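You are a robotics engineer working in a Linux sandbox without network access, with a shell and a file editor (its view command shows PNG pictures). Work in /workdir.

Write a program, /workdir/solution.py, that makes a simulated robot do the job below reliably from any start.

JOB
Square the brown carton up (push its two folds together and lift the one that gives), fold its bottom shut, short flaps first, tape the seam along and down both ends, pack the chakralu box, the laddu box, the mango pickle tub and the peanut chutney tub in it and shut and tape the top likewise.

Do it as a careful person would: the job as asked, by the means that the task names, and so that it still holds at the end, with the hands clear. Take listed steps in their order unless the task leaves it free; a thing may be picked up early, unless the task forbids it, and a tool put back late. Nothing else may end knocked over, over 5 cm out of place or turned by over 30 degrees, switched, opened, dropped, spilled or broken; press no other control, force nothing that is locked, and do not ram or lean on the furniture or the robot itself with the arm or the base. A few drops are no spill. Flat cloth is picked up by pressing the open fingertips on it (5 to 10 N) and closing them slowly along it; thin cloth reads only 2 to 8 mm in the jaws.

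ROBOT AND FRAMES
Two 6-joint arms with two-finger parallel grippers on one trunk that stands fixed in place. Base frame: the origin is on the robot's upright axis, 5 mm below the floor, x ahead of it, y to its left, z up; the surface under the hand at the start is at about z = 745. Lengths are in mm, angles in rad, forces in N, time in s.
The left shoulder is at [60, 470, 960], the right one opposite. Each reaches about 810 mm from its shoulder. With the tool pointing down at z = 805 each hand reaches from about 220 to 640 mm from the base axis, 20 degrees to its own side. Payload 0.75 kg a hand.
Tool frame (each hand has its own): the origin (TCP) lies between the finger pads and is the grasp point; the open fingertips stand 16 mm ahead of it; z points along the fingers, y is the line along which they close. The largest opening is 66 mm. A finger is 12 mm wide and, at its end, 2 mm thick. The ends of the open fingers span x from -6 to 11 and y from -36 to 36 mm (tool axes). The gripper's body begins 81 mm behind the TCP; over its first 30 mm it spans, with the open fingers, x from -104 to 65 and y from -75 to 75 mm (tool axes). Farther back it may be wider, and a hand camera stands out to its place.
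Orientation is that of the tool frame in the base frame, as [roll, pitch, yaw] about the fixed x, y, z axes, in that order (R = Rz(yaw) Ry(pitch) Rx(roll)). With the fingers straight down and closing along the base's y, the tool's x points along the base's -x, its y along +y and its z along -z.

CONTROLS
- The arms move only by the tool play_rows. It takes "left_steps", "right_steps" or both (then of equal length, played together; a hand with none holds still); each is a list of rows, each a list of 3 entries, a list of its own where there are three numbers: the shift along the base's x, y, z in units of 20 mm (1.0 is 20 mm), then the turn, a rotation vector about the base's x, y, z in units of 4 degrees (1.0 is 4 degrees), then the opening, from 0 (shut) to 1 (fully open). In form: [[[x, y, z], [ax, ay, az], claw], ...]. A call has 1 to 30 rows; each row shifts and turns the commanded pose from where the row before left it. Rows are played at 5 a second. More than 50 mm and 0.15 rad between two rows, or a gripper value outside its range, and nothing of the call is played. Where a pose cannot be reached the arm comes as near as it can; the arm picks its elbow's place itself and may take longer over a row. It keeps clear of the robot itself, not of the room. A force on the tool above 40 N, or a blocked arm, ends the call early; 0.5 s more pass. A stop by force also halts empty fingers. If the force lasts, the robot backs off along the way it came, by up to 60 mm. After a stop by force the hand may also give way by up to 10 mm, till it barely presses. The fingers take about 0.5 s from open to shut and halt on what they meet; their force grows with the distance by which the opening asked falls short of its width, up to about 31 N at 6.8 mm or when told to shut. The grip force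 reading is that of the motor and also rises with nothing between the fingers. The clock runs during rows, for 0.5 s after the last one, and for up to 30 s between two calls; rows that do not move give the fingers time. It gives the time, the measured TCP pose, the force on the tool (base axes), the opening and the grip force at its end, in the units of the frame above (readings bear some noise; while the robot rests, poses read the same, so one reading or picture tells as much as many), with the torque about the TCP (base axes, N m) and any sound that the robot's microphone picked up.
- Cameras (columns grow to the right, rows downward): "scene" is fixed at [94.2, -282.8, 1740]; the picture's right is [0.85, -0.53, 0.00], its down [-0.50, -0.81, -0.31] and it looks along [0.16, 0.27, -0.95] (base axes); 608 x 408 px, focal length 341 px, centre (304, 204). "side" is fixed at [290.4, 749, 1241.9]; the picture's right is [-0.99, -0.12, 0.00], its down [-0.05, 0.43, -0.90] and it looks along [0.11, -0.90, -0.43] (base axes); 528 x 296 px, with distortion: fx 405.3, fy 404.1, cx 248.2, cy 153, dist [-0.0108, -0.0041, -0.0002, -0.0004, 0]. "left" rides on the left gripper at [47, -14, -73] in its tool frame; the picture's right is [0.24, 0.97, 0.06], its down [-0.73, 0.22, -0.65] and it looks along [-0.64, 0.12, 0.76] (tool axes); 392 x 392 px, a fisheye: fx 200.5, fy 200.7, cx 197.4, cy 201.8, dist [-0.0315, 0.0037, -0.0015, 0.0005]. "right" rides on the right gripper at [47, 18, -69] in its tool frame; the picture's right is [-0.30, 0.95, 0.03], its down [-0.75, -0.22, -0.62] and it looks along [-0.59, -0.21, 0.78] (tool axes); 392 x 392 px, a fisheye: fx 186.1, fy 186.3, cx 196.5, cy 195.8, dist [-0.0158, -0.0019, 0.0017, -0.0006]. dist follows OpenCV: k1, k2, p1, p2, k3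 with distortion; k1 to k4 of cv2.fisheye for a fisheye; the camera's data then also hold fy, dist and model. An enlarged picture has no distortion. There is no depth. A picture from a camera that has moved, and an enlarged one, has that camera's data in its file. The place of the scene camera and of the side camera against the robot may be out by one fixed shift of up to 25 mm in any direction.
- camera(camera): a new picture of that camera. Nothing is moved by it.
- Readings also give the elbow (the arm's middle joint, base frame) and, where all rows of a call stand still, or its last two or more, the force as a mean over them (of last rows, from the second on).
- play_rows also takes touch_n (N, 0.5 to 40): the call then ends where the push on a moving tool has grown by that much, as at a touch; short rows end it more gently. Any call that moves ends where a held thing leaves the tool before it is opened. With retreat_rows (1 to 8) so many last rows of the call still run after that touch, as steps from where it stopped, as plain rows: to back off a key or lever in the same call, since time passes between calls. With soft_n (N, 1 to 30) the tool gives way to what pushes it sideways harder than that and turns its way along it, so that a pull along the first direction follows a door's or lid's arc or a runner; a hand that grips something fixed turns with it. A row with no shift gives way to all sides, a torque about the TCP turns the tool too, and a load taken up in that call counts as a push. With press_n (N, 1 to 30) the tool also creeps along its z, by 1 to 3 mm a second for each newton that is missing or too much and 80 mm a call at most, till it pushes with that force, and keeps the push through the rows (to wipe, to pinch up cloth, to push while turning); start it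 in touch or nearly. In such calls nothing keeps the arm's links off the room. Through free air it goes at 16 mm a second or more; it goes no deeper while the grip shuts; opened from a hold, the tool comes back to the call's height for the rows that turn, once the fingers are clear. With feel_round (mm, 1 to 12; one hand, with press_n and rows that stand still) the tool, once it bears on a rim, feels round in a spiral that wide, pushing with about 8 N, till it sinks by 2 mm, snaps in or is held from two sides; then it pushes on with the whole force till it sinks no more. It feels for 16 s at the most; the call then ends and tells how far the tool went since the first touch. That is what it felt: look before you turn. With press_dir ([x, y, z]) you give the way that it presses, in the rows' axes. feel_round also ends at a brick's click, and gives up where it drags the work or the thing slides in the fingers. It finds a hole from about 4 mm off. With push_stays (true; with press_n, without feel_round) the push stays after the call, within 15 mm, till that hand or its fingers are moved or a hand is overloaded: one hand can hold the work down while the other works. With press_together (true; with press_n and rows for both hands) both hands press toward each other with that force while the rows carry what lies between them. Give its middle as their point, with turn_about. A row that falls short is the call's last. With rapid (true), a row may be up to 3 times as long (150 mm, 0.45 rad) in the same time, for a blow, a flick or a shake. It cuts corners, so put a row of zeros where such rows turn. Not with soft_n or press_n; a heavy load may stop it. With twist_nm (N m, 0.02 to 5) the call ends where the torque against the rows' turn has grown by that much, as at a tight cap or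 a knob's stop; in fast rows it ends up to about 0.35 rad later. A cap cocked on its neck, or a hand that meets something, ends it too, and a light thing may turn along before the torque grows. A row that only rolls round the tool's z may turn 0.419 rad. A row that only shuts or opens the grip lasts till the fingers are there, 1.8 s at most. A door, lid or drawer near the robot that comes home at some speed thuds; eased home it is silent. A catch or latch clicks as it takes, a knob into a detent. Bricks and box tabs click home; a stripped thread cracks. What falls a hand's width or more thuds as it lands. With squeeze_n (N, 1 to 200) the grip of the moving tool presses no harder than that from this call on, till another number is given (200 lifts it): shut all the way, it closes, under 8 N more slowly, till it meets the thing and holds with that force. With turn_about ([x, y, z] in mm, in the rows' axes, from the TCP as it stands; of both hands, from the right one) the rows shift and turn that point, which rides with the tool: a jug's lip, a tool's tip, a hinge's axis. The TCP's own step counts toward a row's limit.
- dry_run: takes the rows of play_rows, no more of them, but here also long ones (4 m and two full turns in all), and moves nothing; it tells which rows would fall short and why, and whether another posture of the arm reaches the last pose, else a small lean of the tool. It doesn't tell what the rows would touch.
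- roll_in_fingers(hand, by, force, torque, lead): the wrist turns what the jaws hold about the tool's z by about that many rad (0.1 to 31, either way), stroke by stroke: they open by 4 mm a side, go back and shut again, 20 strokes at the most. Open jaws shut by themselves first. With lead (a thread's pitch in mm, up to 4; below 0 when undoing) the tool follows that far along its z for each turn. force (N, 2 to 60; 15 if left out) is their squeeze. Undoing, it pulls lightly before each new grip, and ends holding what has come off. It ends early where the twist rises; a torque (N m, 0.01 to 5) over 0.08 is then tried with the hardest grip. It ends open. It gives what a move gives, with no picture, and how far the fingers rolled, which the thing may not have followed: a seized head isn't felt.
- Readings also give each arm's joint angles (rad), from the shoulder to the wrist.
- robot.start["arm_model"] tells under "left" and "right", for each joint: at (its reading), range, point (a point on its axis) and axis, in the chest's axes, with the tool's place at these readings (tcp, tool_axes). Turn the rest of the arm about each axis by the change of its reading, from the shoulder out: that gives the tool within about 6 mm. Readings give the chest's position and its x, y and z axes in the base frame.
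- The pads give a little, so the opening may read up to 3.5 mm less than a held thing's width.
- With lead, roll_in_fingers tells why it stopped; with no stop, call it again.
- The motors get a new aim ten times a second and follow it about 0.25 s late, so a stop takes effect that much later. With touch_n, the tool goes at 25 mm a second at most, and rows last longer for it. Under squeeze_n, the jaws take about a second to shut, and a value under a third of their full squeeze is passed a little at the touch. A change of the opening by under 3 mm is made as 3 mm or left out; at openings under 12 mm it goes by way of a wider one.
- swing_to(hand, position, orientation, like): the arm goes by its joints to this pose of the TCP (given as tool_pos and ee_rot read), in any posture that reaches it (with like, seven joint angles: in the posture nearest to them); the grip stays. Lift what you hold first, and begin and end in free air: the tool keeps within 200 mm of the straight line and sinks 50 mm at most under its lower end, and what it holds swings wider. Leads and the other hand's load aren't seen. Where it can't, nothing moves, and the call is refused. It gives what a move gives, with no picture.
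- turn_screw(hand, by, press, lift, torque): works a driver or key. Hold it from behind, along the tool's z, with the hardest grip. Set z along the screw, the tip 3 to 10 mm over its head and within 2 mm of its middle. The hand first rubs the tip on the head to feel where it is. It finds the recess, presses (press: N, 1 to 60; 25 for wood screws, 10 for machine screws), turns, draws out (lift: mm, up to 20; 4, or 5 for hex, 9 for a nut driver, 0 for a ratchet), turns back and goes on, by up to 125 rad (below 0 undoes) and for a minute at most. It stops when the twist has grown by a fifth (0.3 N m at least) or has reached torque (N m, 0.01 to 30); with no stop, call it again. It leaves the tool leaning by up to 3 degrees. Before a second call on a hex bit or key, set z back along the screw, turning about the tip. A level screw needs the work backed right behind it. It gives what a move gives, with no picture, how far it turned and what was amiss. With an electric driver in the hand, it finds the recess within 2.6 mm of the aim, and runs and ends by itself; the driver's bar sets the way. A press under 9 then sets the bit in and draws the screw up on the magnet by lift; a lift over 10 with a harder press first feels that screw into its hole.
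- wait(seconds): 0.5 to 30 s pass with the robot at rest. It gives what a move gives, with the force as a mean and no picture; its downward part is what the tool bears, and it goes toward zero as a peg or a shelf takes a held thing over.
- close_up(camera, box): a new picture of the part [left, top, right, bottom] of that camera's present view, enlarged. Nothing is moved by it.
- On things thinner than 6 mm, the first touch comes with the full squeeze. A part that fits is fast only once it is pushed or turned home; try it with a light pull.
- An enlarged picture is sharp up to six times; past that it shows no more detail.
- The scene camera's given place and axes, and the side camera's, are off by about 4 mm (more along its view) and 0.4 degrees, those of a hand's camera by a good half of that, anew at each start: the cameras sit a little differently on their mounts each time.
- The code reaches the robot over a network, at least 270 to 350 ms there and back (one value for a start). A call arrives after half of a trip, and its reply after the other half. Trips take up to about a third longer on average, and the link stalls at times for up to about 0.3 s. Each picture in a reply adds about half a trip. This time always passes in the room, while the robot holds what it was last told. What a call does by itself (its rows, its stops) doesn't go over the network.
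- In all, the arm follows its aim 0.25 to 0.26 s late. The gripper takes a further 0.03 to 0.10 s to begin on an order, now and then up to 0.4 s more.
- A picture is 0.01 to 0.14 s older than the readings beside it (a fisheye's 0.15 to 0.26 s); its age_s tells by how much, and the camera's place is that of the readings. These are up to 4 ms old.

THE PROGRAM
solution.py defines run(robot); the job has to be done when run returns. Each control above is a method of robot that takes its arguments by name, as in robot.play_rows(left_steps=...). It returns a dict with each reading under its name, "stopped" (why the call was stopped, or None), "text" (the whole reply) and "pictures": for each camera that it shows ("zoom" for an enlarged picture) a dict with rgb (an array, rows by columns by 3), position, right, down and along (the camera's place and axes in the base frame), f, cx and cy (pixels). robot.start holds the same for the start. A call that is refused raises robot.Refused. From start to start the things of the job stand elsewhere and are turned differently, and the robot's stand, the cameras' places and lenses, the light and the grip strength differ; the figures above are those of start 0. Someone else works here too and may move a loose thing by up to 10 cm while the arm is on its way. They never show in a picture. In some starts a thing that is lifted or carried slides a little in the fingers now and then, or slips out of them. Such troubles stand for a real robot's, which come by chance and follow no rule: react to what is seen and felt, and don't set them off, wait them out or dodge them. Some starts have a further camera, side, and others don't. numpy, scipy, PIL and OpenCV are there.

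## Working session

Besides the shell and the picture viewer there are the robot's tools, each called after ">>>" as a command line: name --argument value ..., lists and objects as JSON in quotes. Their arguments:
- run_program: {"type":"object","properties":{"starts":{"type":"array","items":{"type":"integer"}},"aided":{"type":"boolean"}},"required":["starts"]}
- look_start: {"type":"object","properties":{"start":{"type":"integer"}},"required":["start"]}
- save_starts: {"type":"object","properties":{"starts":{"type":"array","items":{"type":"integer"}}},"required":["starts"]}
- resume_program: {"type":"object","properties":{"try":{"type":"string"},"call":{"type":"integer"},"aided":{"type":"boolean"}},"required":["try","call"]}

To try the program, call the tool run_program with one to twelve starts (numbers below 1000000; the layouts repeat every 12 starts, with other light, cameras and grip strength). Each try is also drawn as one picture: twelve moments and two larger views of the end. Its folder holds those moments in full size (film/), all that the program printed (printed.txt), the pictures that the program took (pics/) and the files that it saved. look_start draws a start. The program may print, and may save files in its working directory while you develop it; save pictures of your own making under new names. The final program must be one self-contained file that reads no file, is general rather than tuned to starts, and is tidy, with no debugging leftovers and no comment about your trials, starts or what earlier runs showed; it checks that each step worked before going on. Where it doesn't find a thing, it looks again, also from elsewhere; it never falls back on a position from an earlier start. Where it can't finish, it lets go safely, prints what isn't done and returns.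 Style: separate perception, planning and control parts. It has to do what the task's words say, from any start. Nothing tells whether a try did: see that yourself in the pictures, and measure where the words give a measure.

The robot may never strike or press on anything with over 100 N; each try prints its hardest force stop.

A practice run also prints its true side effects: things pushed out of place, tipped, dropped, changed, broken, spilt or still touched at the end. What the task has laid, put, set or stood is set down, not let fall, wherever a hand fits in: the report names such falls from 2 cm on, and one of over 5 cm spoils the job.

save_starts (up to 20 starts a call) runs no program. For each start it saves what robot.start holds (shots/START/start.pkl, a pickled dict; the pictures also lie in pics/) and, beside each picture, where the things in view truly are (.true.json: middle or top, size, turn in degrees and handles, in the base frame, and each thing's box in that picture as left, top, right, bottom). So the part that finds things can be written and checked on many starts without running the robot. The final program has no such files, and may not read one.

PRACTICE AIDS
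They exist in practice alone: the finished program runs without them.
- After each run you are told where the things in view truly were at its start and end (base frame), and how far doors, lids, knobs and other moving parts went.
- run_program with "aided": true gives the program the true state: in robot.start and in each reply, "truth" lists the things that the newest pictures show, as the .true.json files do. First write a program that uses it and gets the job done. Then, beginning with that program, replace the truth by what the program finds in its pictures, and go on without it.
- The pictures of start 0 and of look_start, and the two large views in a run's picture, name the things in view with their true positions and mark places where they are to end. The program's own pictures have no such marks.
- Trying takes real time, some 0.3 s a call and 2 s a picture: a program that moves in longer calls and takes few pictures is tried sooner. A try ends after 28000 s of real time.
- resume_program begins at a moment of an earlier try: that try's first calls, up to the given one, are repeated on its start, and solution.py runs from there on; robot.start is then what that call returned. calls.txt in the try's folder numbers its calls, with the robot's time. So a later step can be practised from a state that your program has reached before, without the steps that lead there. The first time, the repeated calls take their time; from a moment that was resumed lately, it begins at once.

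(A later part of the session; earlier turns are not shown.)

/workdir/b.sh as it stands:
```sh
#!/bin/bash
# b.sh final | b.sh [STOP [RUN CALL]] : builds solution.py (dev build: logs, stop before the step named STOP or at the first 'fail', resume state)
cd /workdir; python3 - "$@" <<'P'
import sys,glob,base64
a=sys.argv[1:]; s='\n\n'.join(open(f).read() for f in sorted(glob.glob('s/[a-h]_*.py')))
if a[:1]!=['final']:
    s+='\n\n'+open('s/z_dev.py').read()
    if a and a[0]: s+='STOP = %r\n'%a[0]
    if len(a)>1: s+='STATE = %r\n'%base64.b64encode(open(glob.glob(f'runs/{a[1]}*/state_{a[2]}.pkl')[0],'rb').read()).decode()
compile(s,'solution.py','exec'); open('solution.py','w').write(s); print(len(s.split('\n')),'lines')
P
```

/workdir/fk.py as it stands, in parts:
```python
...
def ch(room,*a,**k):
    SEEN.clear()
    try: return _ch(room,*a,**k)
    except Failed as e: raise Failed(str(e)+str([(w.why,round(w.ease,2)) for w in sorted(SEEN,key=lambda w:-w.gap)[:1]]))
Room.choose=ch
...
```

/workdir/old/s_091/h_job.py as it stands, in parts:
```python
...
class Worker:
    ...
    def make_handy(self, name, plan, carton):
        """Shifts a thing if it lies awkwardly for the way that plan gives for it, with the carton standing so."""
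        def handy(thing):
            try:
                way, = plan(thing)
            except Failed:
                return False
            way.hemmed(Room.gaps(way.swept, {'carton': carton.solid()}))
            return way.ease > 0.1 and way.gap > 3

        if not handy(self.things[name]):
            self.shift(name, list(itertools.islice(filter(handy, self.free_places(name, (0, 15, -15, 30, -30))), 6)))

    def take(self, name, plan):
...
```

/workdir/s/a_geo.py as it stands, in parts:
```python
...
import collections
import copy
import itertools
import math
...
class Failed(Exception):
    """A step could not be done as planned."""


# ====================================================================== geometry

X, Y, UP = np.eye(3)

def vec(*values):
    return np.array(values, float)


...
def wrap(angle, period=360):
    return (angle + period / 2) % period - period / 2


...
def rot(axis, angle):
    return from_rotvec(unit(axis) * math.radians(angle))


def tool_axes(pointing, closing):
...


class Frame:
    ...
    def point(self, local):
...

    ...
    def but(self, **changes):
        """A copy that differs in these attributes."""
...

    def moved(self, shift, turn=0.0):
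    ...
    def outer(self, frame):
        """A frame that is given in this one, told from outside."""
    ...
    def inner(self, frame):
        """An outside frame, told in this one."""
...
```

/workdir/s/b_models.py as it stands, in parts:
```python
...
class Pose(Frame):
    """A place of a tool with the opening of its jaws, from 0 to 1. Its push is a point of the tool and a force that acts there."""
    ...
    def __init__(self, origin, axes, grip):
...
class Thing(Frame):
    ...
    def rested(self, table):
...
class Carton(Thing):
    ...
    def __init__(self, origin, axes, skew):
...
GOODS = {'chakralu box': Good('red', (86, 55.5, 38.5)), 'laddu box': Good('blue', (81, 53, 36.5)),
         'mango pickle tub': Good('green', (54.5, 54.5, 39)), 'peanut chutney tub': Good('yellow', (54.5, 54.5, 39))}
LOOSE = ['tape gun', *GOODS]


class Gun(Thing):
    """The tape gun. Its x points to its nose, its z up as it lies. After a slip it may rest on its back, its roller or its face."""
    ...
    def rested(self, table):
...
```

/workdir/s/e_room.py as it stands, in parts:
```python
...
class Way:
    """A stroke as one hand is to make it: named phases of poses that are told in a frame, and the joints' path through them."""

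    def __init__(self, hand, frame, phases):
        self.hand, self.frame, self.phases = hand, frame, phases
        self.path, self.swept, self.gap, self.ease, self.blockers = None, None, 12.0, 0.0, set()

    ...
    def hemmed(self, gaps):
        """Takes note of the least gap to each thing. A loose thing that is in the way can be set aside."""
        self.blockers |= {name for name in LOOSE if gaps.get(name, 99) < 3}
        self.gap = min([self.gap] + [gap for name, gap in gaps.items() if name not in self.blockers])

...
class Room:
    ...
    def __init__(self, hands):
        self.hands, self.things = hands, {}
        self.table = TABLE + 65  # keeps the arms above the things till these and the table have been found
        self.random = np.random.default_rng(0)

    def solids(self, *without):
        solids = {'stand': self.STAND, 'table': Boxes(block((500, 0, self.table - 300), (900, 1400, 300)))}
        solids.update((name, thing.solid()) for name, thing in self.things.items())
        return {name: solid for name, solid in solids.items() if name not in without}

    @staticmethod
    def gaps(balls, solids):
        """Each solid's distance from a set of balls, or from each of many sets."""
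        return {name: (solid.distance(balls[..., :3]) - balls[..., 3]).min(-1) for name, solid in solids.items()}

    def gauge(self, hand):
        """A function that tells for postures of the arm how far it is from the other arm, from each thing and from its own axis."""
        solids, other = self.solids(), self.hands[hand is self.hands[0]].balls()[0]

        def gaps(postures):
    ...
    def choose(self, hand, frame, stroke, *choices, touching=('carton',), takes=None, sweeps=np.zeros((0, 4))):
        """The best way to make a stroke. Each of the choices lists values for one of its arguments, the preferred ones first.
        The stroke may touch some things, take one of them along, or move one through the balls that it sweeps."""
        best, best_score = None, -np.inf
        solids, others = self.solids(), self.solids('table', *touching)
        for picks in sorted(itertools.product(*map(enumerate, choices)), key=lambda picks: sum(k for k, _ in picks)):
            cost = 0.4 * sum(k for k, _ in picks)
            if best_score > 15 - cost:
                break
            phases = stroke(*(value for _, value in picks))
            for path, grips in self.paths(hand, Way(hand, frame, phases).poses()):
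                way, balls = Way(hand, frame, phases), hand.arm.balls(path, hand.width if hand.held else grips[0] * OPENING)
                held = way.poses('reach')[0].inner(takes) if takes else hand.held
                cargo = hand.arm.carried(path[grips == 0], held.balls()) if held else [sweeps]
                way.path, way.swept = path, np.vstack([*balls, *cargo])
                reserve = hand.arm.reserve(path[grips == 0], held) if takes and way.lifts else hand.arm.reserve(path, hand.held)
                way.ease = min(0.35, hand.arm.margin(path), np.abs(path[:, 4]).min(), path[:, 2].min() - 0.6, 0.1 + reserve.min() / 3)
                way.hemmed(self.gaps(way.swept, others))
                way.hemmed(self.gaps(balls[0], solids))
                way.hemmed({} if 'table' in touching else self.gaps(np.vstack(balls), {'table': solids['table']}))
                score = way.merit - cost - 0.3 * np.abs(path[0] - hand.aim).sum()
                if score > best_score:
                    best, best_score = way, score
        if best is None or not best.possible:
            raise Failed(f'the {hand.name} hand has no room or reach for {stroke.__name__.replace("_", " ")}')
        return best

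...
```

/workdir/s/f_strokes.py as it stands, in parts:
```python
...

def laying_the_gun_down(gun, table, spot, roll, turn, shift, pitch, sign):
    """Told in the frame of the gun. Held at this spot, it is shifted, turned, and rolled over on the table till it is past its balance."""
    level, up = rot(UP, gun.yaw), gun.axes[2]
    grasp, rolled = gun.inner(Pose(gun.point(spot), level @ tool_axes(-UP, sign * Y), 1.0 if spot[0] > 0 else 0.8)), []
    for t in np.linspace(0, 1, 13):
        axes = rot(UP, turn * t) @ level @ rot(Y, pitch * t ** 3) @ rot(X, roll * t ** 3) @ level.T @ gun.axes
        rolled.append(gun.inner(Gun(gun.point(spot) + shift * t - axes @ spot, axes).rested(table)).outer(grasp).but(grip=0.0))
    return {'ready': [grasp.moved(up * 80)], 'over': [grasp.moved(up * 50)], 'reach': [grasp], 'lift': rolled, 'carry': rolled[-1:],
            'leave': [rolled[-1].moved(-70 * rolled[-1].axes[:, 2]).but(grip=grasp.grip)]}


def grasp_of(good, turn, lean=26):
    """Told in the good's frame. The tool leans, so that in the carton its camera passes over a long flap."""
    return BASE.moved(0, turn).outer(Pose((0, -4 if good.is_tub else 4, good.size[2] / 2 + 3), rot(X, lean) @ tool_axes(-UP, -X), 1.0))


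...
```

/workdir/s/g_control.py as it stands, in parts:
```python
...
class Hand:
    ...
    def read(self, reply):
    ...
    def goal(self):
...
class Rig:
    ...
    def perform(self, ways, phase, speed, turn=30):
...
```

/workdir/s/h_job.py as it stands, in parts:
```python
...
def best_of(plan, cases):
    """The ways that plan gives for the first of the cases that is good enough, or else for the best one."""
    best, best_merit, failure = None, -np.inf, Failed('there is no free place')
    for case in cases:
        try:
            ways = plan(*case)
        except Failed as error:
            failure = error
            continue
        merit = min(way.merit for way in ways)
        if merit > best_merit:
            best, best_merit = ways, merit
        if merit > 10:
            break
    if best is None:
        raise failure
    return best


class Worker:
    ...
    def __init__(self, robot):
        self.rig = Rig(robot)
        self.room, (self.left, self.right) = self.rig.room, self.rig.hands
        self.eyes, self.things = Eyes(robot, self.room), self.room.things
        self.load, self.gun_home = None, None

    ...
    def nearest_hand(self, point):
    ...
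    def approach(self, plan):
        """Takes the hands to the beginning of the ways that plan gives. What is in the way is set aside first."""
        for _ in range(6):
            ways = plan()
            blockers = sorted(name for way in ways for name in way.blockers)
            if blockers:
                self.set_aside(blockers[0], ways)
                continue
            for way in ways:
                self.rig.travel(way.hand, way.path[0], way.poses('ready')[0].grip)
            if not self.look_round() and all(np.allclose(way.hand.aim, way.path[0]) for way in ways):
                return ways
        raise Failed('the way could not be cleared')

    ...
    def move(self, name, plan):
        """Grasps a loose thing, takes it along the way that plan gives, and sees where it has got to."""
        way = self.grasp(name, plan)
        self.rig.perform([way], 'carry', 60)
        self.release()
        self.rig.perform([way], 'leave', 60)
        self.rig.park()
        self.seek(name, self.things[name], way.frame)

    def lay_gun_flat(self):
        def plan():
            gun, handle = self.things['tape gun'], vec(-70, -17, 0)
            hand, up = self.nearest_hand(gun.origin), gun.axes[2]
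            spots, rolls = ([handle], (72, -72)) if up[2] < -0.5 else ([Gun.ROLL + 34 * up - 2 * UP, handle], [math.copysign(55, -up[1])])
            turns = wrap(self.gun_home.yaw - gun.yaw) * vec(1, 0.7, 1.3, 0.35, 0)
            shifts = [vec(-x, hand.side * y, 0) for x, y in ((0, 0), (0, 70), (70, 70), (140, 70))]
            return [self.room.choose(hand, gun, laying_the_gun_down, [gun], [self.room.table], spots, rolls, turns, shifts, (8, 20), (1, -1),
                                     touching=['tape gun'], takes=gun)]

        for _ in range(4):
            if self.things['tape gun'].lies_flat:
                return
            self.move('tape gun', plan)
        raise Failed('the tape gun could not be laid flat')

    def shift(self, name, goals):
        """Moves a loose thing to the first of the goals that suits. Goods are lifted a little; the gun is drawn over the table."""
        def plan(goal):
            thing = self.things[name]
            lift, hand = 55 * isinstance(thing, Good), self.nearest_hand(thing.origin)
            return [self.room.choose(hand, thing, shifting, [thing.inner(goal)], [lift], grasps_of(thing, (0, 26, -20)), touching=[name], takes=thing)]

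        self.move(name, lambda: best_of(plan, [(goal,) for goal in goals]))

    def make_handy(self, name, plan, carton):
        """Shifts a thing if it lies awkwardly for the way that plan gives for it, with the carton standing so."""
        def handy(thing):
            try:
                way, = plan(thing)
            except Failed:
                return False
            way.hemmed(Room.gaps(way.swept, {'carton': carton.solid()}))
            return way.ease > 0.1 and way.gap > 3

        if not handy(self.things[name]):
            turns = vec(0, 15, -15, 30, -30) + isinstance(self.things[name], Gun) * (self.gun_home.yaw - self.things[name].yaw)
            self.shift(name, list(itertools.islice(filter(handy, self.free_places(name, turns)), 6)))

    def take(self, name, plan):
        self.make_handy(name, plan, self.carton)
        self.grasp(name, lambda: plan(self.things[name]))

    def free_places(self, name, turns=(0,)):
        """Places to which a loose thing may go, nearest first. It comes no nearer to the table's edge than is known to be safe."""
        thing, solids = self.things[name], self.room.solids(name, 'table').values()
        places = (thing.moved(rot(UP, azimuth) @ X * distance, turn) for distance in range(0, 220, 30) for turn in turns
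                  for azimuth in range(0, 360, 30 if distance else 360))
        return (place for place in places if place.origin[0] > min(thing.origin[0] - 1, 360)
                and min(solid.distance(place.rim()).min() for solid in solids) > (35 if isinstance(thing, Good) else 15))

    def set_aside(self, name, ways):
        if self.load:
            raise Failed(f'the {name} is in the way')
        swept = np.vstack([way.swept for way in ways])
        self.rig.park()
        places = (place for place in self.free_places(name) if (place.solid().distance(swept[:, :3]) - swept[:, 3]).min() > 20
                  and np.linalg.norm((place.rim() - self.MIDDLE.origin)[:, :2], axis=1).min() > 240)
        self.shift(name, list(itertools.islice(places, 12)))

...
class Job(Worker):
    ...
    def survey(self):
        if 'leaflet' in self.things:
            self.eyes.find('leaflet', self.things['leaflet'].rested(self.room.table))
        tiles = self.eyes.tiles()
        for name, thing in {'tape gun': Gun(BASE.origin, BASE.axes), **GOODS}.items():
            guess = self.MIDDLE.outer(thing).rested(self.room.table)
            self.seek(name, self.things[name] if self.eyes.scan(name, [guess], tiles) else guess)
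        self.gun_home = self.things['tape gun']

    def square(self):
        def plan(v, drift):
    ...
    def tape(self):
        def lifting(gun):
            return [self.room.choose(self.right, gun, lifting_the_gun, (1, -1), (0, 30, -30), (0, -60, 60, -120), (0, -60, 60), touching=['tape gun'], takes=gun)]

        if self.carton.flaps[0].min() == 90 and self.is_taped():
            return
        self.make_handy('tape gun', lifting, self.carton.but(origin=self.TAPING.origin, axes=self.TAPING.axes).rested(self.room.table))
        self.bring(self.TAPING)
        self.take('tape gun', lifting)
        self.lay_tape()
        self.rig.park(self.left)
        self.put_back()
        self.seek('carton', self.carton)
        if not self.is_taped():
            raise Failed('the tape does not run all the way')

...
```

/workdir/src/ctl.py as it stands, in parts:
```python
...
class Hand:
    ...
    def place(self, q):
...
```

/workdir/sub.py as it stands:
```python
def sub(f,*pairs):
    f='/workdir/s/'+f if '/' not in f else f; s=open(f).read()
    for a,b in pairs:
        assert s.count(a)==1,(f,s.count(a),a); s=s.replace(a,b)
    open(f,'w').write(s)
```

```bash
cd /workdir
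sed -i '1a import sys; sys.tracebacklimit=4' nl.py; python3 - <<'P'
s=open('s/f_strokes.py').read()
a=s.index('def laying_the_gun_down'); b=s.index('def grasp_of(good')
s=s[:a]+'''def laying_the_gun_down(gun, table, goal, spot, roll, turn, lift, lean, sign):
    """Told in the frame of the gun. Held at this spot, it is taken to the goal and rolled over there till it is past its balance."""
    def pose(share, rise, tilt):
        axes = rot(UP, turn * share) @ level @ rot(Y, 15 * tilt) @ rot(X, roll * tilt) @ level.T @ gun.axes
        stage = Gun(gun.point(spot) * (1 - share) + goal.point(spot) * share - axes @ spot, axes)
        return gun.inner(stage.rested(table + rise)).outer(grasp).but(grip=0.0)

    level, up = rot(UP, gun.yaw), gun.axes[2]
    grasp = gun.inner(Pose(gun.point(spot), level @ tool_axes((lean, 0, -1), sign * Y), 1.0 if spot[0] > 0 else 0.8))
    carry = [pose(share, lift, 0) for share in (0.25, 0.5, 0.75, 1)] + [pose(1, 0, tilt) for tilt in np.linspace(0, 1, 6)]
    return {'ready': [grasp.moved(up * 70)], 'over': [grasp.moved(up * 48)], 'reach': [grasp], 'lift': [pose(0, 0, 0), pose(0, lift, 0)],
            'carry': carry, 'leave': [carry[-1].moved(-70 * carry[-1].axes[:, 2]).but(grip=grasp.grip)]}


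'''+s[b:]
open('s/f_strokes.py','w').write(s)
s=open('s/h_job.py').read()
a=s.index('    def lay_gun_flat'); b=s.index('    def shift(self')
s=s[:a]+'''    def lay_gun_flat(self):
        """Takes a gun that has slipped back to where it was taken from. If it lies on its face, it is stood up first."""
        def plan(goal):
            gun, handle = self.things['tape gun'], vec(-70, -17, 0)
            up, turn = gun.axes[2], wrap(goal.yaw - gun.yaw)
            if up[2] < -0.5:
                choices = [gun.moved(-pull * X) for pull in (0, 80)], [handle], (72, -72), (0, 45, -45, 90, -90), [0]
            else:
                choices = [goal], [Gun.ROLL + 34 * up - 2 * UP], [math.copysign(55, -up[1])], (turn, turn - math.copysign(360, turn)), (0, 55)
            return [self.room.choose(self.nearest_hand(gun.origin), gun, laying_the_gun_down, [gun], [self.room.table], *choices, (0, 0.4, -0.3), (1, -1),
                                     touching=['tape gun'], takes=gun)]

        for _ in range(4):
            if self.things['tape gun'].lies_flat:
                return
            goals = list(itertools.islice(self.free_places('tape gun', (0, -25), self.gun_place), 60))
            self.move('tape gun', lambda: best_of(plan, [(goal,) for goal in goals]))
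        raise Failed('the tape gun could not be laid flat')

'''+s[b:]
open('s/h_job.py','w').write(s)
from sub import sub
sub('h_job.py',('''    def free_places(self, name, turns=(0,)):''','''    def free_places(self, name, turns=(0,), about=None):'''),
('''thing, solids = self.things[name], self.room.solids(name, 'table').values()''','''thing, solids = about or self.things[name], self.room.solids(name, 'table').values()'''),
('''self.load, self.gun_home = None, None''','''self.load, self.gun_home, self.gun_place = None, None, None'''),
('''        self.gun_home = self.things['tape gun']

    def square''','''        self.gun_home = self.gun_place = self.things['tape gun']

    def square'''),
('''        self.take('tape gun', lifting)
''','''        self.gun_place = self.take('tape gun', lifting).frame
'''),
('''        self.grasp(name, lambda: plan(self.things[name]))
''','''        return self.grasp(name, lambda: plan(self.things[name]))
'''),
('''            turns = vec(0, 15, -15, 30, -30) + isinstance(self.things[name], Gun) * (self.gun_home.yaw - self.things[name].yaw)
            self.shift(name, list(itertools.islice(filter(handy, self.free_places(name, turns)), 6)))
''','''            self.shift(name, list(itertools.islice(filter(handy, self.free_places(name, (0, 15, -15, 30, -30))), 6)))
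'''),
('''        way = self.grasp(name, plan)
        self.rig.perform([way], 'carry', 60)
''','''        self.room.loose.remove(name)  # it waits for what is in its way, so it cannot make way for that in turn
        try:
            way = self.grasp(name, plan)
        finally:
            self.room.loose.add(name)
        self.rig.perform([way], 'carry', 60)
'''))
sub('e_room.py',('''    def __init__(self, hand, frame, phases):
        self.hand, self.frame, self.phases = hand, frame, phases
''','''    def __init__(self, hand, frame, phases, loose=()):
        self.hand, self.frame, self.phases, self.loose = hand, frame, phases, loose
'''),('for name in LOOSE if','for name in self.loose if'),
('way, balls = Way(hand, frame, phases), ','way, balls = Way(hand, frame, phases, self.loose), '),
('self.hands, self.things = hands, {}',"self.hands, self.things, self.loose = hands, {}, {'tape gun', *GOODS}"))
sub('b_models.py',('''LOOSE = ['tape gun', *GOODS]
''',''))
P
grep -n LOOSE s/*.py; cat > fd.sh <<'E'
#!/bin/bash
(python3 fd.py $1 $2 0 1 2 3 4 5 > /tmp/a.txt 2>&1 & python3 fd.py $1 $2 6 7 8 9 10 11 > /tmp/b.txt 2>&1; wait); cat /tmp/a.txt /tmp/b.txt | grep -v "slip\.$" | cut -c1-170 | sed 's/  */ /g; s/moved //; s/tape gun/gun/; s/\. / /g; s/\.\]/]/g' | tr '\n' ';' | sed 's/== layout/\n/g' | head -30; echo
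E
chmod +x fd.sh; ./fd.sh 1 1
```

```text
 0; gun [ 590 -399] 128 [ 0.4 -0.9 0 ] -> [ 440 -510] -41 0s; peanut chutney tub [ 406 -410] -88 [0 0 1] -> [ 432 -395] -88 0s; cpu 16;
 1; gun [ 590 -399] 128 [ 0.4 -0.9 0 ] -> [ 680 -393] -34 2s; gun [ 680 -393] -34 [0 0 1] -> [ 680 -393] -19 0s; cpu 17;
 2; gun [ 590 -399] 128 [ 0.4 -0.9 0 ] -> [ 461 -413] 32 3s; cpu 11;
 3; laddu box [ 380 -440] -170 [0 0 1] -> [ 380 -620] -170 0s; gun [ 590 -399] 128 [ 0.4 -0.9 0 ] -> [ 541 -432] 2 3s; gun [ 541 -432] 2 [0 0 1] -> [ 541 -432] 17 0s; cpu 15;
 4; gun [ 590 -399] 129 [ 0.4 -0.9 0 ] -> [ 564 -380] -17 0s; gun [ 564 -380] -17 [0 0 1] -> [ 564 -380] -2 0s; cpu 65;
 5;Trying to tape the bottom: the right hand has no room or reach for laying the gun down[].;FAILED cpu 27;
 6; gun [ 590 -399] 129 [ 0.4 -0.9 0 ] -> [ 521 -350] 16 3s; gun [ 521 -350] 16 [0 0 1] -> [ 521 -350] 31 0s; mango pickle tub [ 349 -464] -78 [0 0 1] -> [ 349 -554] -78 0s; cpu 18;
 7; gun [ 590 -399] 129 [ 0.4 -0.9 0 ] -> [ 405 -438] 18 0s; cpu 9;
 8; gun [ 590 -399] 128 [ 0.4 -0.9 0 ] -> [ 682 -374] -45 5s; gun [ 682 -374] -45 [0 0 1] -> [ 682 -374] -15 0s; cpu 73;
 9; gun [ 590 -399] 128 [ 0.4 -0.9 0 ] -> [ 617 -442] -62 0s; cpu 54;
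 10;Trying to tape the bottom: the right hand has no room or reach for laying the gun down[].;FAILED cpu 10;
 11; gun [ 590 -399] 128 [ 0.4 -0.9 0 ] -> [ 490 -422] -20 0s; cpu 10;
```

```bash
cd /workdir; python3 - <<'P'
from sub import sub
sub('h_job.py',("self.free_places('tape gun', (0, -25), self.gun_place), 60))","self.free_places('tape gun', (0, -30, -60), self.gun_place), 0, 300, 5))"))
P
./fd.sh 1 1 | cut -c1-150; ./fd.sh 2 1 | grep -i -E "FAILED|Error"; ./fd.sh 3 1 | grep -i -E "FAILED|Error" | cut -c1-200
```

```text
 0; gun [ 590 -399] 128 [ 0.4 -0.9 0 ] -> [ 440 -510] -41 0s; peanut chutney tub [ 406 -410] -88 [0 0 1] -> [ 432 -395] -88 0s; cpu 18;
 1;Trying to tape the bottom: there is no free place.;FAILED cpu 8;
 2; gun [ 590 -399] 128 [ 0.4 -0.9 0 ] -> [ 451 -424] 27 1s; cpu 8;
 3; gun [ 590 -399] 128 [ 0.4 -0.9 0 ] -> [ 527 -459] -3 1s;Trying to tape the bottom: the right hand has no room or reach for shifting[({'tape': -18}
 4; gun [ 590 -399] 129 [ 0.4 -0.9 0 ] -> [ 564 -380] -17 0s; gun [ 564 -380] -17 [0 0 1] -> [ 564 -380] -2 0s; cpu 60;
 5; peanut chutney tub [ 465 -385] -96 [0 0 1] -> [ 405 -489] -96 0s; gun [ 590 -399] 129 [ 0.4 -0.9 0 ] -> [ 666 -366] -51 3s; gun [ 666 -366] -51 [0
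 6; gun [ 590 -399] 129 [ 0.4 -0.9 0 ] -> [ 521 -350] 16 1s; gun [ 521 -350] 16 [0 0 1] -> [ 521 -350] 31 0s; mango pickle tub [ 349 -464] -78 [0 0 1]
 7; gun [ 590 -399] 129 [ 0.4 -0.9 0 ] -> [ 405 -438] 18 0s; cpu 9;
 8; gun [ 590 -399] 128 [ 0.4 -0.9 0 ] -> [ 631 -471] -80 3s; cpu 54;
 9; gun [ 590 -399] 128 [ 0.4 -0.9 0 ] -> [ 617 -442] -62 0s; cpu 51;
 10; gun [ 590 -399] 128 [ 0.4 -0.9 0 ] -> [ 683 -409] -36 1s; gun [ 683 -409] -36 [0 0 1] -> [ 683 -409] -21 0s; cpu 12;
 11; gun [ 590 -399] 128 [ 0.4 -0.9 0 ] -> [ 490 -422] -20 0s; cpu 10;
 6;Trying to tape the bottom: the right hand has no room or reach for laying the gun down[].;FAILED cpu 7;
 7;Trying to tape the bottom: the right hand has no room or reach for shifting[({'carton': -1, 'tape': -15}, np.float64(0.34))].;FAILED cpu 7;
 6; gun [ 590 -399] 129 [ 0 0 -1] -> [ 580 -405] 129 0s;Trying to tape the bottom: the right hand has no room or reach for laying the gun down[].;FAILED cpu 6;
 7;Trying to tape the bottom: the right hand has no room or reach for shifting[({'carton': -16, 'tape': -51}, np.float64(0.17))].;FAILED cpu 6;
 11;Trying to tape the bottom: the right hand has no room or reach for shifting[].;FAILED cpu 6;
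```

```bash
cd /workdir; python3 - <<'P'
from sub import sub
sub('a_geo.py',('''    """A step could not be done as planned."""
''','''    """A step could not be done as planned."""


class NoRoom(Failed):
    """No way to do a step could be planned."""
'''))
sub('e_room.py',("raise Failed(f'the {hand.name} hand has no room or reach","raise NoRoom(f'the {hand.name} hand has no room or reach"),
('''    @staticmethod
    def gaps(balls''','''    @contextlib.contextmanager
    def leaving(self, name):
        """Meanwhile, ways are planned round this thing instead of through its place."""
        self.loose.remove(name)
        try:
            yield
        finally:
            self.loose.add(name)

    @staticmethod
    def gaps(balls'''))
sub('a_geo.py',('import copy\n','import contextlib\nimport copy\n'))
sub('h_job.py',("-np.inf, Failed('there is no free place')","-np.inf, NoRoom('there is no free place')"),
("        except Failed as error:\n            failure = error","        except NoRoom as error:\n            failure = error"),
("            except Failed:\n                return False","            except NoRoom:\n                return False"),
('''        self.room.loose.remove(name)  # it waits for what is in its way, so it cannot make way for that in turn
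        try:
            way = self.grasp(name, plan)
        finally:
            self.room.loose.add(name)
''','''        with self.room.leaving(name):
            way = self.grasp(name, plan)
'''),
('''                self.set_aside(blockers[0], ways)
                continue
''','''                try:
                    self.set_aside(blockers[0], ways)
                except NoRoom:
                    with self.room.leaving(blockers[0]):
                        return self.approach(plan)
                continue
'''),
("for distance in range(0, 220, 30)","for distance in range(0, 310, 30)"),
("self.shift(name, list(itertools.islice(places, 12)))","self.shift(name, list(itertools.islice(places, 24)))"),
("            raise Failed(f'the {name} is in the way')","            raise NoRoom(f'the {name} is in the way')"))
P
sed -i 's/except Failed as e: raise Failed(/except Failed as e: raise NoRoom(/' fk.py
for r in "1 1" "2 1" "3 1"; do ./fd.sh $r | grep -i -E "FAILED|Error" | cut -c1-200; echo; done
```

```text
 3; gun [ 590 -399] 128 [ 0.4 -0.9 0 ] -> [ 527 -459] -3 1s;Trying to tape the bottom: the right hand has no room or reach for shifting[({'laddu': -18}, 0.35)].;FAILED cpu 9;

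 7;Trying to tape the bottom: the right hand has no room or reach for laying the gun down[({'peanut': -11}, np.float64(0.13))].;FAILED cpu 11;

 7;Trying to tape the bottom: the right hand has no room or reach for laying the gun down[({'peanut': -23}, np.float64(0.25))].;FAILED cpu 26;
 11;Trying to tape the bottom: the right hand has no room or reach for laying the gun down[({'mango': -24}, np.float64(0.29))].;FAILED cpu 32;
```

```bash
cd /workdir; python3 - <<'P'
from sub import sub
sub('h_job.py',("(35 if isinstance(thing, Good) else 15))","(35 if about or isinstance(thing, Good) else 15))"))
P
for r in "1 1" "1 3"; do ./fd.sh $r | grep -i -E "FAILED|Error" | cut -c1-250; echo; done; ./b.sh ''
```

```text
 3; gun [ 590 -399] 128 [ 0.4 -0.9 0 ] -> [ 557 -459] -3 1s;Trying to tape the bottom: the right hand has no room or reach for shifting[({'laddu': -13}, 0.35)].;FAILED cpu 8;

 5; gun [ 590 -399] 128 [ 0.4 -0.9 0 ] -> [ 526 -388] -21 3s; gun [ 526 -388] -21 [0 0 1] -> [ 556 -388] -21 0s;Trying to put the gun back: the right hand has no room or reach for shifting[].;Trying to put the gun back: the right hand has no room or 

2038 lines
```

>>> run_program --starts '[36,37,38,39,40,41,42,43,44,45,46,47]' --aided true

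```text
start 36: the program ran to its end; ended at 1804 s after 628 calls; force stops 0; side effects: none; picture: runs/091_start36/film.png
truly, at the start (base frame, mm): brown carton middle [362.0, -12.0, 747.0], turned -93.0 degrees; chakralu box middle [543.0, 200.0, 763.0], turned 178.0 degrees; brown carton inside top [317.0, -10.0, 824.0], turned -93.0 degrees; laddu box middle [318.0, 220.0, 762.0], turned -150.0 degrees; mango pickle tub middle [238.0, -368.0, 765.0], turned -81.0 degrees; peanut chutney tub middle [361.0, -332.0, 765.0], turned -88.0 degrees; brown carton left bottom flap middle [279.0, 27.0, 753.0], turned to 0.0 degrees (shut 90.0, open 0.0); brown carton front bottom flap middle [273.0, -8.0, 747.0], turned to 0.0 degrees (shut 90.0, open 0.0); brown carton left wall middle [363.0, 23.0, 753.0], turned to 2.0 degrees (shut 90.0, open 0.0); brown carton back wall middle [355.0, -162.0, 756.0], turned to 178.0 degrees (shut 90.0, open 0.0); brown carton back bottom flap middle [266.0, -157.0, 756.0], turned to 0.0 degrees (shut 90.0, open 0.0); brown carton left top flap middle [448.0, 19.0, 753.0], turned to 0.0 degrees (shut 90.0, open 0.0); brown carton back top flap middle [443.0, -166.0, 756.0], turned to 0.0 degrees (shut 90.0, open 0.0); brown carton front top flap middle [451.0, -16.0, 747.0], turned to 0.0 degrees (shut 90.0, open 0.0); red tape gun middle [429.0, -516.0, 774.0], turned -39.0 degrees
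truly, at the end (base frame, mm): brown carton middle [345.0, -229.0, 872.0], turned -51.0 degrees; chakralu box middle [543.0, 200.0, 763.0], turned 178.0 degrees; brown carton inside top [405.0, -181.0, 916.0], turned -51.0 degrees; laddu box middle [318.0, 220.0, 762.0], turned -150.0 degrees; mango pickle tub middle [238.0, -368.0, 765.0], turned -81.0 degrees; peanut chutney tub middle [391.0, -446.0, 765.0], turned -73.0 degrees; red tape gun middle [468.0, -541.0, 773.0], turned 97.0 degrees; brown carton front bottom flap middle [375.0, -205.0, 922.0], turned to 90.2 degrees (shut 90.0, open 0.0); brown carton right bottom flap middle [451.0, -238.0, 918.0], turned to 90.0 degrees (shut 90.0, open 0.0); brown carton front top flap middle [346.0, -228.0, 783.0], turned to 2.0 degrees (shut 90.0, open 0.0); brown carton right wall middle [475.0, -268.0, 872.0], turned to 90.0 degrees (shut 90.0, open 0.0); brown carton right top flap middle [475.0, -268.0, 787.0], turned to 0.0 degrees (shut 90.0, open 0.0)
truly, parts that move: brown carton left bottom flap turns from 90 (shut) to 0 (open) degrees: 0 at the start, 0 to 124 on the way, 90 at the end; brown carton front bottom flap turns from 90 (shut) to 0 (open) degrees: 0 at the start, -0.7 to 90.3 on the way, 90.2 at the end; brown carton left wall turns from 90 (shut) to 0 (open) degrees: 2 at the start, 2 to 135 on the way, 90 at the end; brown carton back wall turns from 90 (shut) to 0 (open) degrees: 178 at the start, 45 to 178 on the way, 90 at the end; brown carton back bottom flap turns from 90 (shut) to 0 (open) degrees: 0 at the start, 0 to 90.6 on the way, 90.3 at the end; brown carton left top flap turns from 90 (shut) to 0 (open) degrees: 0 at the start, 0 to 0 on the way, -0 at the end; brown carton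 back top flap turns from 90 (shut) to 0 (open) degrees: 0 at the start, -0.7 to 5.8 on the way, -0.5 at the end; brown carton front top flap turns from 90 (shut) to 0 (open) degrees: 0 at the start, -0.9 to 2.4 on the way, 2 at the end
Not done: tape the bottom; turn the carton ov

start 37: the program ran to its end; ended at 3172 s after 1139 calls; force stops 0; side effects: none; picture: runs/091_start37/film.png
truly, at the start (base frame, mm): brown carton middle [414.0, 66.0, 738.0], turned -104.0 degrees; chakralu box middle [590.0, 280.0, 756.0], turned -1.0 degrees; brown carton inside top [370.0, 77.0, 815.0], turned -104.0 degrees; laddu box middle [387.0, 285.0, 755.0], turned 2.0 degrees; mango pickle tub middle [445.0, -371.0, 756.0], turned -57.0 degrees; peanut chutney tub middle [375.0, -293.0, 756.0], turned -87.0 degrees; brown carton left bottom flap middle [339.0, 120.0, 744.0], turned to 0.0 degrees (shut 90.0, open 0.0); brown carton front bottom flap middle [327.0, 87.0, 738.0], turned to 0.0 degrees (shut 90.0, open 0.0); brown carton left wall middle [422.0, 101.0, 744.0], turned to 2.0 degrees (shut 90.0, open 0.0); brown carton back bottom flap middle [292.0, -58.0, 747.0], turned to 0.0 degrees (shut 90.0, open 0.0); brown carton left top flap middle [505.0, 81.0, 744.0], turned to 0.0 degrees (shut 90.0, open 0.0); brown carton back wall middle [378.0, -79.0, 747.0], turned to 178.0 degrees (shut 90.0, open 0.0); brown carton front top flap middle [500.0, 45.0, 738.0], turned to 0.0 degrees (shut 90.0, open 0.0); brown carton back top flap middle [465.0, -100.0, 747.0], turned to 0.0 degrees (shut 90.0, open 0.0)
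truly, at the end (base frame, mm): brown carton middle [473.0, -134.0, 788.0], turned -53.0 degrees; chakralu box middle [480.0, -221.0, 763.0], turned 37.0 degrees; brown carton inside top [412.0, -181.0, 744.0], turned -53.0 degrees; laddu box middle [392.0, -103.0, 762.0], turned -144.0 degrees; mango pickle tub middle [439.0, -153.0, 759.0], turned -47.0 degrees; peanut chutney tub middle [379.0, -201.0, 759.0], turned 98.0 degrees; brown carton back top flap middle [375.0, -209.0, 862.0], turned to 52.6 degrees (shut 90.0, open 0.0); brown carton back wall middle [351.0, -227.0, 788.0], turned to 90.0 degrees (shut 90.0, open 0.0); brown carton right top flap middle [457.0, -239.0, 837.0], turned to 87.2 degrees (shut 90.0, open 0.0)
truly, parts that move: brown carton left bottom flap turns from 90 (shut) to 0 (open) degrees: 0 at the start, 0 to 126.3 on the way, 89.7 at the end; brown carton front bottom flap turns from 90 (shut) to 0 (open) degrees: 0 at the start, -0.4 to 90.3 on the way, 90 at the end; brown carton left wall turns from 90 (shut) to 0 (open) degrees: 2 at the start, 2 to 135 on the way, 90 at the end; brown carton back bottom flap turns from 90 (shut) to 0 (open) degrees: 0 at the start, 0 to 90.5 on the way, 90 at the end; brown carton left top flap turns from 90 (shut) to 0 (open) degrees: 0 at the start, -1.5 to 123.2 on the way, 87.2 at the end; brown carton back wall turns from 90 (shut) to 0 (open) degrees: 178 at the start, 45 to 178 on the way, 90 at the end; brown carton front top flap turns from 90 (shut) to 0 (open) degrees: 0 at the start, -1.5 to 90.6 on the way, 52.1 at the end; brown carton back top flap turns from 90 (shut) to 0 (open) degrees: 0 at the start, -0.2 to 90.3 on the way, 52.6 at the end
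Not done: tape the top; put the tape gun back

start 38: the program ran to its end; ended at 2336 s after 867 calls; force stops 0; side effects: none; picture: runs/091_start38/film.png
truly, at the start (base frame, mm): chakralu box middle [386.0, 256.0, 759.0], turned -31.0 degrees; brown carton inside top [393.0, 54.0, 819.0], turned -82.0 degrees; laddu box middle [482.0, 213.0, 758.0], turned 0.0 degrees; mango pickle tub middle [313.0, -324.0, 760.0], turned -91.0 degrees; peanut chutney tub middle [239.0, -401.0, 760.0], turned -112.0 degrees; brown carton left bottom flap middle [348.0, 83.0, 749.0], turned to 0.0 degrees (shut 90.0, open 0.0); brown carton front bottom flap middle [349.0, 48.0, 743.0], turned to 0.0 degrees (shut 90.0, open 0.0); brown carton left wall middle [432.0, 95.0, 749.0], turned to 2.0 degrees (shut 90.0, open 0.0); brown carton back bottom flap middle [371.0, -101.0, 752.0], turned to 0.0 degrees (shut 90.0, open 0.0); brown carton left top flap middle [516.0, 108.0, 749.0], turned to 0.0 degrees (shut 90.0, open 0.0); brown carton right bottom flap middle [380.0, -135.0, 745.0], turned to -0.0 degrees (shut 90.0, open 0.0); brown carton front top flap middle [525.0, 73.0, 743.0], turned to 0.0 degrees (shut 90.0, open 0.0); brown carton back wall middle [459.0, -88.0, 752.0], turned to 178.0 degrees (shut 90.0, open 0.0); brown carton right wall middle [464.0, -123.0, 745.0], turned to 2.0 degrees (shut 90.0, open 0.0); brown carton back top flap middle [547.0, -75.0, 752.0], turned to 0.0 degrees (shut 90.0, open 0.0); brown carton right top flap middle [548.0, -110.0, 745.0], turned to -0.0 degrees (shut 90.0, open 0.0)
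truly, at the end (base frame, mm): brown carton middle [487.0, -71.0, 793.0], turned -58.0 degrees; chakralu box middle [488.0, -156.0, 766.0], turned 32.0 degrees; brown carton inside top [422.0, -112.0, 749.0], turned -58.0 degrees; laddu box middle [416.0, -42.0, 765.0], turned -146.0 degrees; mango pickle tub middle [454.0, -91.0, 764.0], turned -122.0 degrees; peanut chutney tub middle [395.0, -126.0, 764.0], turned -52.0 degrees; red tape gun middle [418.0, -453.0, 770.0], turned 74.0 degrees
truly, parts that move: brown carton left bottom flap turns from 90 (shut) to 0 (open) degrees: 0 at the start, 0 to 126.7 on the way, 89.7 at the end; brown carton front bottom flap turns from 90 (shut) to 0 (open) degrees: 0 at the start, -0.7 to 90.3 on the way, 90 at the end; brown carton left wall turns from 90 (shut) to 0 (open) degrees: 2 at the start, 2 to 135 on the way, 89.8 at the end; brown carton back bottom flap turns from 90 (shut) to 0 (open) degrees: 0 at the start, 0 to 90.6 on the way, 90 at the end; brown carton left top flap turns from 90 (shut) to 0 (open) degrees: 0 at the start, -0.9 to 122.8 on the way, 90 at the end; brown carton right bottom flap turns from 90 (shut) to 0 (open) degrees: -0 at the start, -0 to 132.6 on the way, 89.7 at the end; brown carton front top flap turns from 90 (shut) to 0 (open) degrees: 0 at the start, -1.7 to 90.4 on the way, 90.3 at the end; brown carton back wall turns from 90 (shut) to 0 (open) degrees: 178 at the start, 45 to 178 on the way, 90.2 at the end
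The carton is packed and taped.

start 39: the program ran to its end; ended at 656 s after 317 calls; force stops 8, the hardest at 52 N; side effects: none; picture: runs/091_start39/film.png
truly, at the start (base frame, mm): brown carton middle [403.0, -88.0, 738.0], turned -111.0 degrees; chakralu box middle [324.0, 263.0, 754.0], turned -19.0 degrees; brown carton inside top [361.0, -72.0, 815.0], turned -111.0 degrees; laddu box middle [302.0, -395.0, 753.0], turned -170.0 degrees; mango pickle tub middle [228.0, -347.0, 755.0], turned -100.0 degrees; peanut chutney tub middle [530.0, 184.0, 755.0], turned -77.0 degrees; brown carton back wall middle [349.0, -228.0, 747.0], turned to 178.0 degrees (shut 90.0, open 0.0); brown carton back top flap middle [432.0, -260.0, 747.0], turned to 0.0 degrees (shut 90.0, open 0.0); brown carton back bottom flap middle [266.0, -196.0, 747.0], turned to 0.0 degrees (shut 90.0, open 0.0); brown carton right bottom flap middle [257.0, -230.0, 741.0], turned to -0.0 degrees (shut 90.0, open 0.0); brown carton left wall middle [415.0, -55.0, 744.0], turned to 2.0 degrees (shut 90.0, open 0.0); brown carton front top flap middle [486.0, -120.0, 738.0], turned to 0.0 degrees (shut 90.0, open 0.0); brown carton front bottom flap middle [320.0, -56.0, 738.0], turned to 0.0 degrees (shut 90.0, open 0.0); brown carton left top flap middle [495.0, -86.0, 744.0], turned to 0.0 degrees (shut 90.0, open 0.0); brown carton left bottom flap middle [336.0, -25.0, 744.0], turned to 0.0 degrees (shut 90.0, open 0.0); red tape gun middle [537.0, -444.0, 765.0], turned 44.0 degrees
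truly, at the end (base frame, mm): brown carton middle [403.0, -88.0, 738.0], turned -111.0 degrees; chakralu box middle [324.0, 263.0, 754.0], turned -19.0 degrees; brown carton inside top [361.0, -72.0, 815.0], turned -111.0 degrees; laddu box middle [382.0, -440.0, 753.0], turned -170.0 degrees; mango pickle tub middle [228.0, -347.0, 755.0], turned -100.0 degrees; peanut chutney tub middle [530.0, 184.0, 755.0], turned -77.0 degrees; brown carton right wall middle [336.0, -261.0, 741.0], turned to 2.0 degrees (shut 90.0, open 0.0); brown carton right bottom flap middle [257.0, -230.0, 741.0], turned to -0.0 degrees (shut 90.0, open 0.0); brown carton right top flap middle [416.0, -291.0, 741.0], turned to -0.0 degrees (shut 90.0, open 0.0); brown carton back wall middle [349.0, -228.0, 747.0], turned to 178.0 degrees (shut 90.0, open 0.0); brown carton back bottom flap middle [266.0, -196.0, 747.0], turned to 0.0 degrees (shut 90.0, open 0.0); brown carton back top flap middle [432.0, -260.0, 747.0], turned to 0.0 degrees (shut 90.0, open 0.0); red tape gun middle [537.0, -444.0, 765.0], turned 44.0 degrees
truly, parts that move: brown carton back wall turns from 90 (shut) to 0 (open) degrees: 178 at the start, 178 to 178 on the way, 178 at the end; brown carton back top flap turns from 90 (shut) to 0 (open) degrees: 0 at the start, 0 to 0 on the way, 0 at the end; brown carton back bottom flap turns from 90 (shut) to 0 (open) degrees: 0 at the start, 0 to 0 on the way, 0 at the end; brown carton right bottom flap turns from 90 (shut) to 0 (open) degrees: -0 at the start, -0 to -0 on the way, -0 at the end; brown carton left wall turns from 90 (shut) to 0 (open) degrees: 2 at the start, 2 to 2 on the way, 2 at the end; brown carton front top flap turns from 90 (shut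) to 0 (open) degrees: 0 at the start, 0 to 0 on the way, 0 at the end; brown carton front bottom flap turns from 90 (shut) to 0 (open) degrees: 0 at the start, 0 to 0 on the way, 0 at the end; brown carton left top flap turns from 90 (shut) to 0 (open) degrees: 0 at the start, 0 to 0 on the way, 0 at the end
Not done: square the carton up; fold the bott

start 40: the program ran to its end; ended at 2423 s after 841 calls; force stops 0; side effects: none; picture: runs/091_start40/film.png
truly, at the start (base frame, mm): brown carton middle [389.0, 53.0, 740.0], turned -73.0 degrees; chakralu box middle [255.0, 243.0, 757.0], turned 15.0 degrees; brown carton inside top [346.0, 40.0, 817.0], turned -73.0 degrees; laddu box middle [404.0, 298.0, 756.0], turned -2.0 degrees; mango pickle tub middle [225.0, -286.0, 758.0], turned -56.0 degrees; peanut chutney tub middle [243.0, -365.0, 758.0], turned -86.0 degrees; brown carton left wall middle [379.0, 87.0, 747.0], turned to 2.0 degrees (shut 90.0, open 0.0); brown carton left bottom flap middle [297.0, 62.0, 747.0], turned to 0.0 degrees (shut 90.0, open 0.0); brown carton back bottom flap middle [348.0, -116.0, 749.0], turned to 0.0 degrees (shut 90.0, open 0.0); brown carton left top flap middle [460.0, 112.0, 747.0], turned to 0.0 degrees (shut 90.0, open 0.0); brown carton front bottom flap middle [304.0, 27.0, 740.0], turned to 0.0 degrees (shut 90.0, open 0.0); brown carton front top flap middle [474.0, 79.0, 740.0], turned to 0.0 degrees (shut 90.0, open 0.0); brown carton back wall middle [433.0, -90.0, 749.0], turned to 178.0 degrees (shut 90.0, open 0.0); brown carton back top flap middle [518.0, -64.0, 749.0], turned to 0.0 degrees (shut 90.0, open 0.0)
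truly, at the end (base frame, mm): brown carton middle [490.0, -74.0, 791.0], turned -58.0 degrees; chakralu box middle [492.0, -162.0, 765.0], turned 32.0 degrees; brown carton inside top [425.0, -114.0, 746.0], turned -58.0 degrees; laddu box middle [420.0, -44.0, 764.0], turned -146.0 degrees; mango pickle tub middle [459.0, -94.0, 761.0], turned -176.0 degrees; peanut chutney tub middle [397.0, -134.0, 761.0], turned -26.0 degrees
truly, parts that move: brown carton left wall turns from 90 (shut) to 0 (open) degrees: 2 at the start, 2 to 135 on the way, 89.9 at the end; brown carton left bottom flap turns from 90 (shut) to 0 (open) degrees: 0 at the start, 0 to 124.5 on the way, 89.7 at the end; brown carton back bottom flap turns from 90 (shut) to 0 (open) degrees: 0 at the start, 0 to 90.5 on the way, 90 at the end; brown carton left top flap turns from 90 (shut) to 0 (open) degrees: 0 at the start, -0.7 to 128.2 on the way, 90 at the end; brown carton front bottom flap turns from 90 (shut) to 0 (open) degrees: 0 at the start, -0.4 to 90.3 on the way, 90 at the end; brown carton front top flap turns from 90 (shut) to 0 (open) degrees: 0 at the start, -1.2 to 90.6 on the way, 90.3 at the end; brown carton back wall turns from 90 (shut) to 0 (open) degrees: 178 at the start, 45 to 178 on the way, 90.1 at the end; brown carton back top flap turns from 90 (shut) to 0 (open) degrees: 0 at the start, -0.4 to 90.3 on the way, 90.2 at the end
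The carton is packed and taped.

start 41: the program ran to its end; ended at 2721 s after 966 calls; force stops 0; side effects: parcel gun is still touched; picture: runs/091_start41/film.png
truly, at the start (base frame, mm): brown carton middle [466.0, 83.0, 740.0], turned -80.0 degrees; chakralu box middle [428.0, 282.0, 758.0], turned -16.0 degrees; brown carton inside top [422.0, 76.0, 817.0], turned -80.0 degrees; laddu box middle [561.0, 305.0, 757.0], turned 19.0 degrees; mango pickle tub middle [372.0, -268.0, 757.0], turned -38.0 degrees; peanut chutney tub middle [465.0, -295.0, 757.0], turned -96.0 degrees; brown carton back bottom flap middle [404.0, -79.0, 749.0], turned to 0.0 degrees (shut 90.0, open 0.0); brown carton back wall middle [491.0, -65.0, 749.0], turned to 178.0 degrees (shut 90.0, open 0.0); brown carton left bottom flap middle [377.0, 104.0, 746.0], turned to 0.0 degrees (shut 90.0, open 0.0); brown carton left wall middle [461.0, 118.0, 746.0], turned to 2.0 degrees (shut 90.0, open 0.0); brown carton front bottom flap middle [379.0, 68.0, 740.0], turned to 0.0 degrees (shut 90.0, open 0.0); brown carton back top flap middle [579.0, -50.0, 749.0], turned to 0.0 degrees (shut 90.0, open 0.0); brown carton left top flap middle [544.0, 132.0, 746.0], turned to 0.0 degrees (shut 90.0, open 0.0); brown carton front top flap middle [554.0, 98.0, 740.0], turned to 0.0 degrees (shut 90.0, open 0.0); red tape gun middle [713.0, -306.0, 767.0], turned 56.0 degrees; carton leaflet middle [787.0, 36.0, 871.0], turned -79.0 degrees
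truly, at the end (base frame, mm): brown carton middle [349.0, -228.0, 865.0], turned -52.0 degrees; chakralu box middle [430.0, 372.0, 758.0], turned -16.0 degrees; brown carton inside top [410.0, -181.0, 909.0], turned -52.0 degrees; laddu box middle [561.0, 305.0, 757.0], turned 19.0 degrees; mango pickle tub middle [375.0, -388.0, 757.0], turned -39.0 degrees; peanut chutney tub middle [463.0, -405.0, 757.0], turned -97.0 degrees; brown carton front bottom flap middle [380.0, -205.0, 915.0], turned to 90.2 degrees (shut 90.0, open 0.0); brown carton right bottom flap middle [455.0, -239.0, 911.0], turned to 90.0 degrees (shut 90.0, open 0.0); brown carton front top flap middle [350.0, -228.0, 776.0], turned to 0.9 degrees (shut 90.0, open 0.0); brown carton right wall middle [479.0, -269.0, 865.0], turned to 90.0 degrees (shut 90.0, open 0.0)
truly, parts that move: brown carton back bottom flap turns from 90 (shut) to 0 (open) degrees: 0 at the start, 0 to 90.5 on the way, 90.3 at the end; brown carton back wall turns from 90 (shut) to 0 (open) degrees: 178 at the start, 45 to 178 on the way, 90 at the end; brown carton left bottom flap turns from 90 (shut) to 0 (open) degrees: 0 at the start, 0 to 128.4 on the way, 90 at the end; brown carton left wall turns from 90 (shut) to 0 (open) degrees: 2 at the start, 2 to 135 on the way, 90 at the end; brown carton front bottom flap turns from 90 (shut) to 0 (open) degrees: 0 at the start, -0.6 to 90.3 on the way, 90.2 at the end; brown carton back top flap turns from 90 (shut) to 0 (open) degrees: 0 at the start, -0.7 to 3.7 on the way, 0.3 at the end; brown carton left top flap turns from 90 (shut) to 0 (open) degrees: 0 at the start, 0 to 0 on the way, -0 at the end; brown carton front top flap turns from 90 (shut) to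 0 (open) degrees: 0 at the start, -1.1 to 2 on the way, 0.9 at the end
Not done: tape the bottom; turn the carton ov

start 42: the program ran to its end; ended at 687 s after 367 calls; force stops 0; side effects: none; picture: runs/091_start42/film.png
truly, at the start (base frame, mm): brown carton middle [452.0, 68.0, 746.0], turned -113.0 degrees; chakralu box middle [492.0, 277.0, 765.0], turned -174.0 degrees; brown carton inside top [411.0, 85.0, 823.0], turned -113.0 degrees; laddu box middle [307.0, 266.0, 763.0], turned -167.0 degrees; mango pickle tub middle [349.0, -254.0, 764.0], turned -78.0 degrees; peanut chutney tub middle [306.0, -375.0, 764.0], turned -58.0 degrees; brown carton back wall middle [394.0, -70.0, 755.0], turned to 178.0 degrees (shut 90.0, open 0.0); brown carton left bottom flap middle [388.0, 133.0, 752.0], turned to 0.0 degrees (shut 90.0, open 0.0); brown carton back bottom flap middle [312.0, -35.0, 755.0], turned to 0.0 degrees (shut 90.0, open 0.0); brown carton front bottom flap middle [371.0, 103.0, 746.0], turned to 0.0 degrees (shut 90.0, open 0.0); brown carton back top flap middle [476.0, -105.0, 755.0], turned to 0.0 degrees (shut 90.0, open 0.0); brown carton left wall middle [466.0, 100.0, 752.0], turned to 2.0 degrees (shut 90.0, open 0.0); brown carton left top flap middle [544.0, 67.0, 752.0], turned to 0.0 degrees (shut 90.0, open 0.0); brown carton front top flap middle [534.0, 34.0, 746.0], turned to 0.0 degrees (shut 90.0, open 0.0); red tape gun middle [550.0, -309.0, 773.0], turned 48.0 degrees
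truly, at the end (base frame, mm): brown carton middle [494.0, 170.0, 746.0], turned -109.0 degrees; chakralu box middle [449.0, 417.0, 765.0], turned -173.0 degrees; brown carton inside top [452.0, 185.0, 823.0], turned -109.0 degrees; laddu box middle [307.0, 266.0, 763.0], turned -167.0 degrees; mango pickle tub middle [353.0, -462.0, 764.0], turned -78.0 degrees; peanut chutney tub middle [306.0, -375.0, 764.0], turned -58.0 degrees
truly, parts that move: brown carton back wall turns from 90 (shut) to 0 (open) degrees: 178 at the start, 178 to 178 on the way, 178 at the end; brown carton left bottom flap turns from 90 (shut) to 0 (open) degrees: 0 at the start, 0 to 0.2 on the way, 0.1 at the end; brown carton back bottom flap turns from 90 (shut) to 0 (open) degrees: 0 at the start, 0 to 0.2 on the way, 0.2 at the end; brown carton front bottom flap turns from 90 (shut) to 0 (open) degrees: 0 at the start, 0 to 0.4 on the way, 0.2 at the end; brown carton back top flap turns from 90 (shut) to 0 (open) degrees: 0 at the start, 0 to 0.2 on the way, 0.2 at the end; brown carton left wall turns from 90 (shut) to 0 (open) degrees: 2 at the start, 2 to 2 on the way, 2 at the end; brown carton left top flap turns from 90 (shut) to 0 (open) degrees: 0 at the start, 0 to 0.3 on the way, 0.2 at the end; brown carton front top flap turns from 90 (shut) to 0 (open) degrees: 0 at the start, 0 to 0.1 on the way, 0.1 at the end
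Not done: square the carton up; fold the bott

start 43: the program ran to its end; ended at 2557 s after 870 calls; force stops 0; side effects: none; picture: runs/091_start43/film.png
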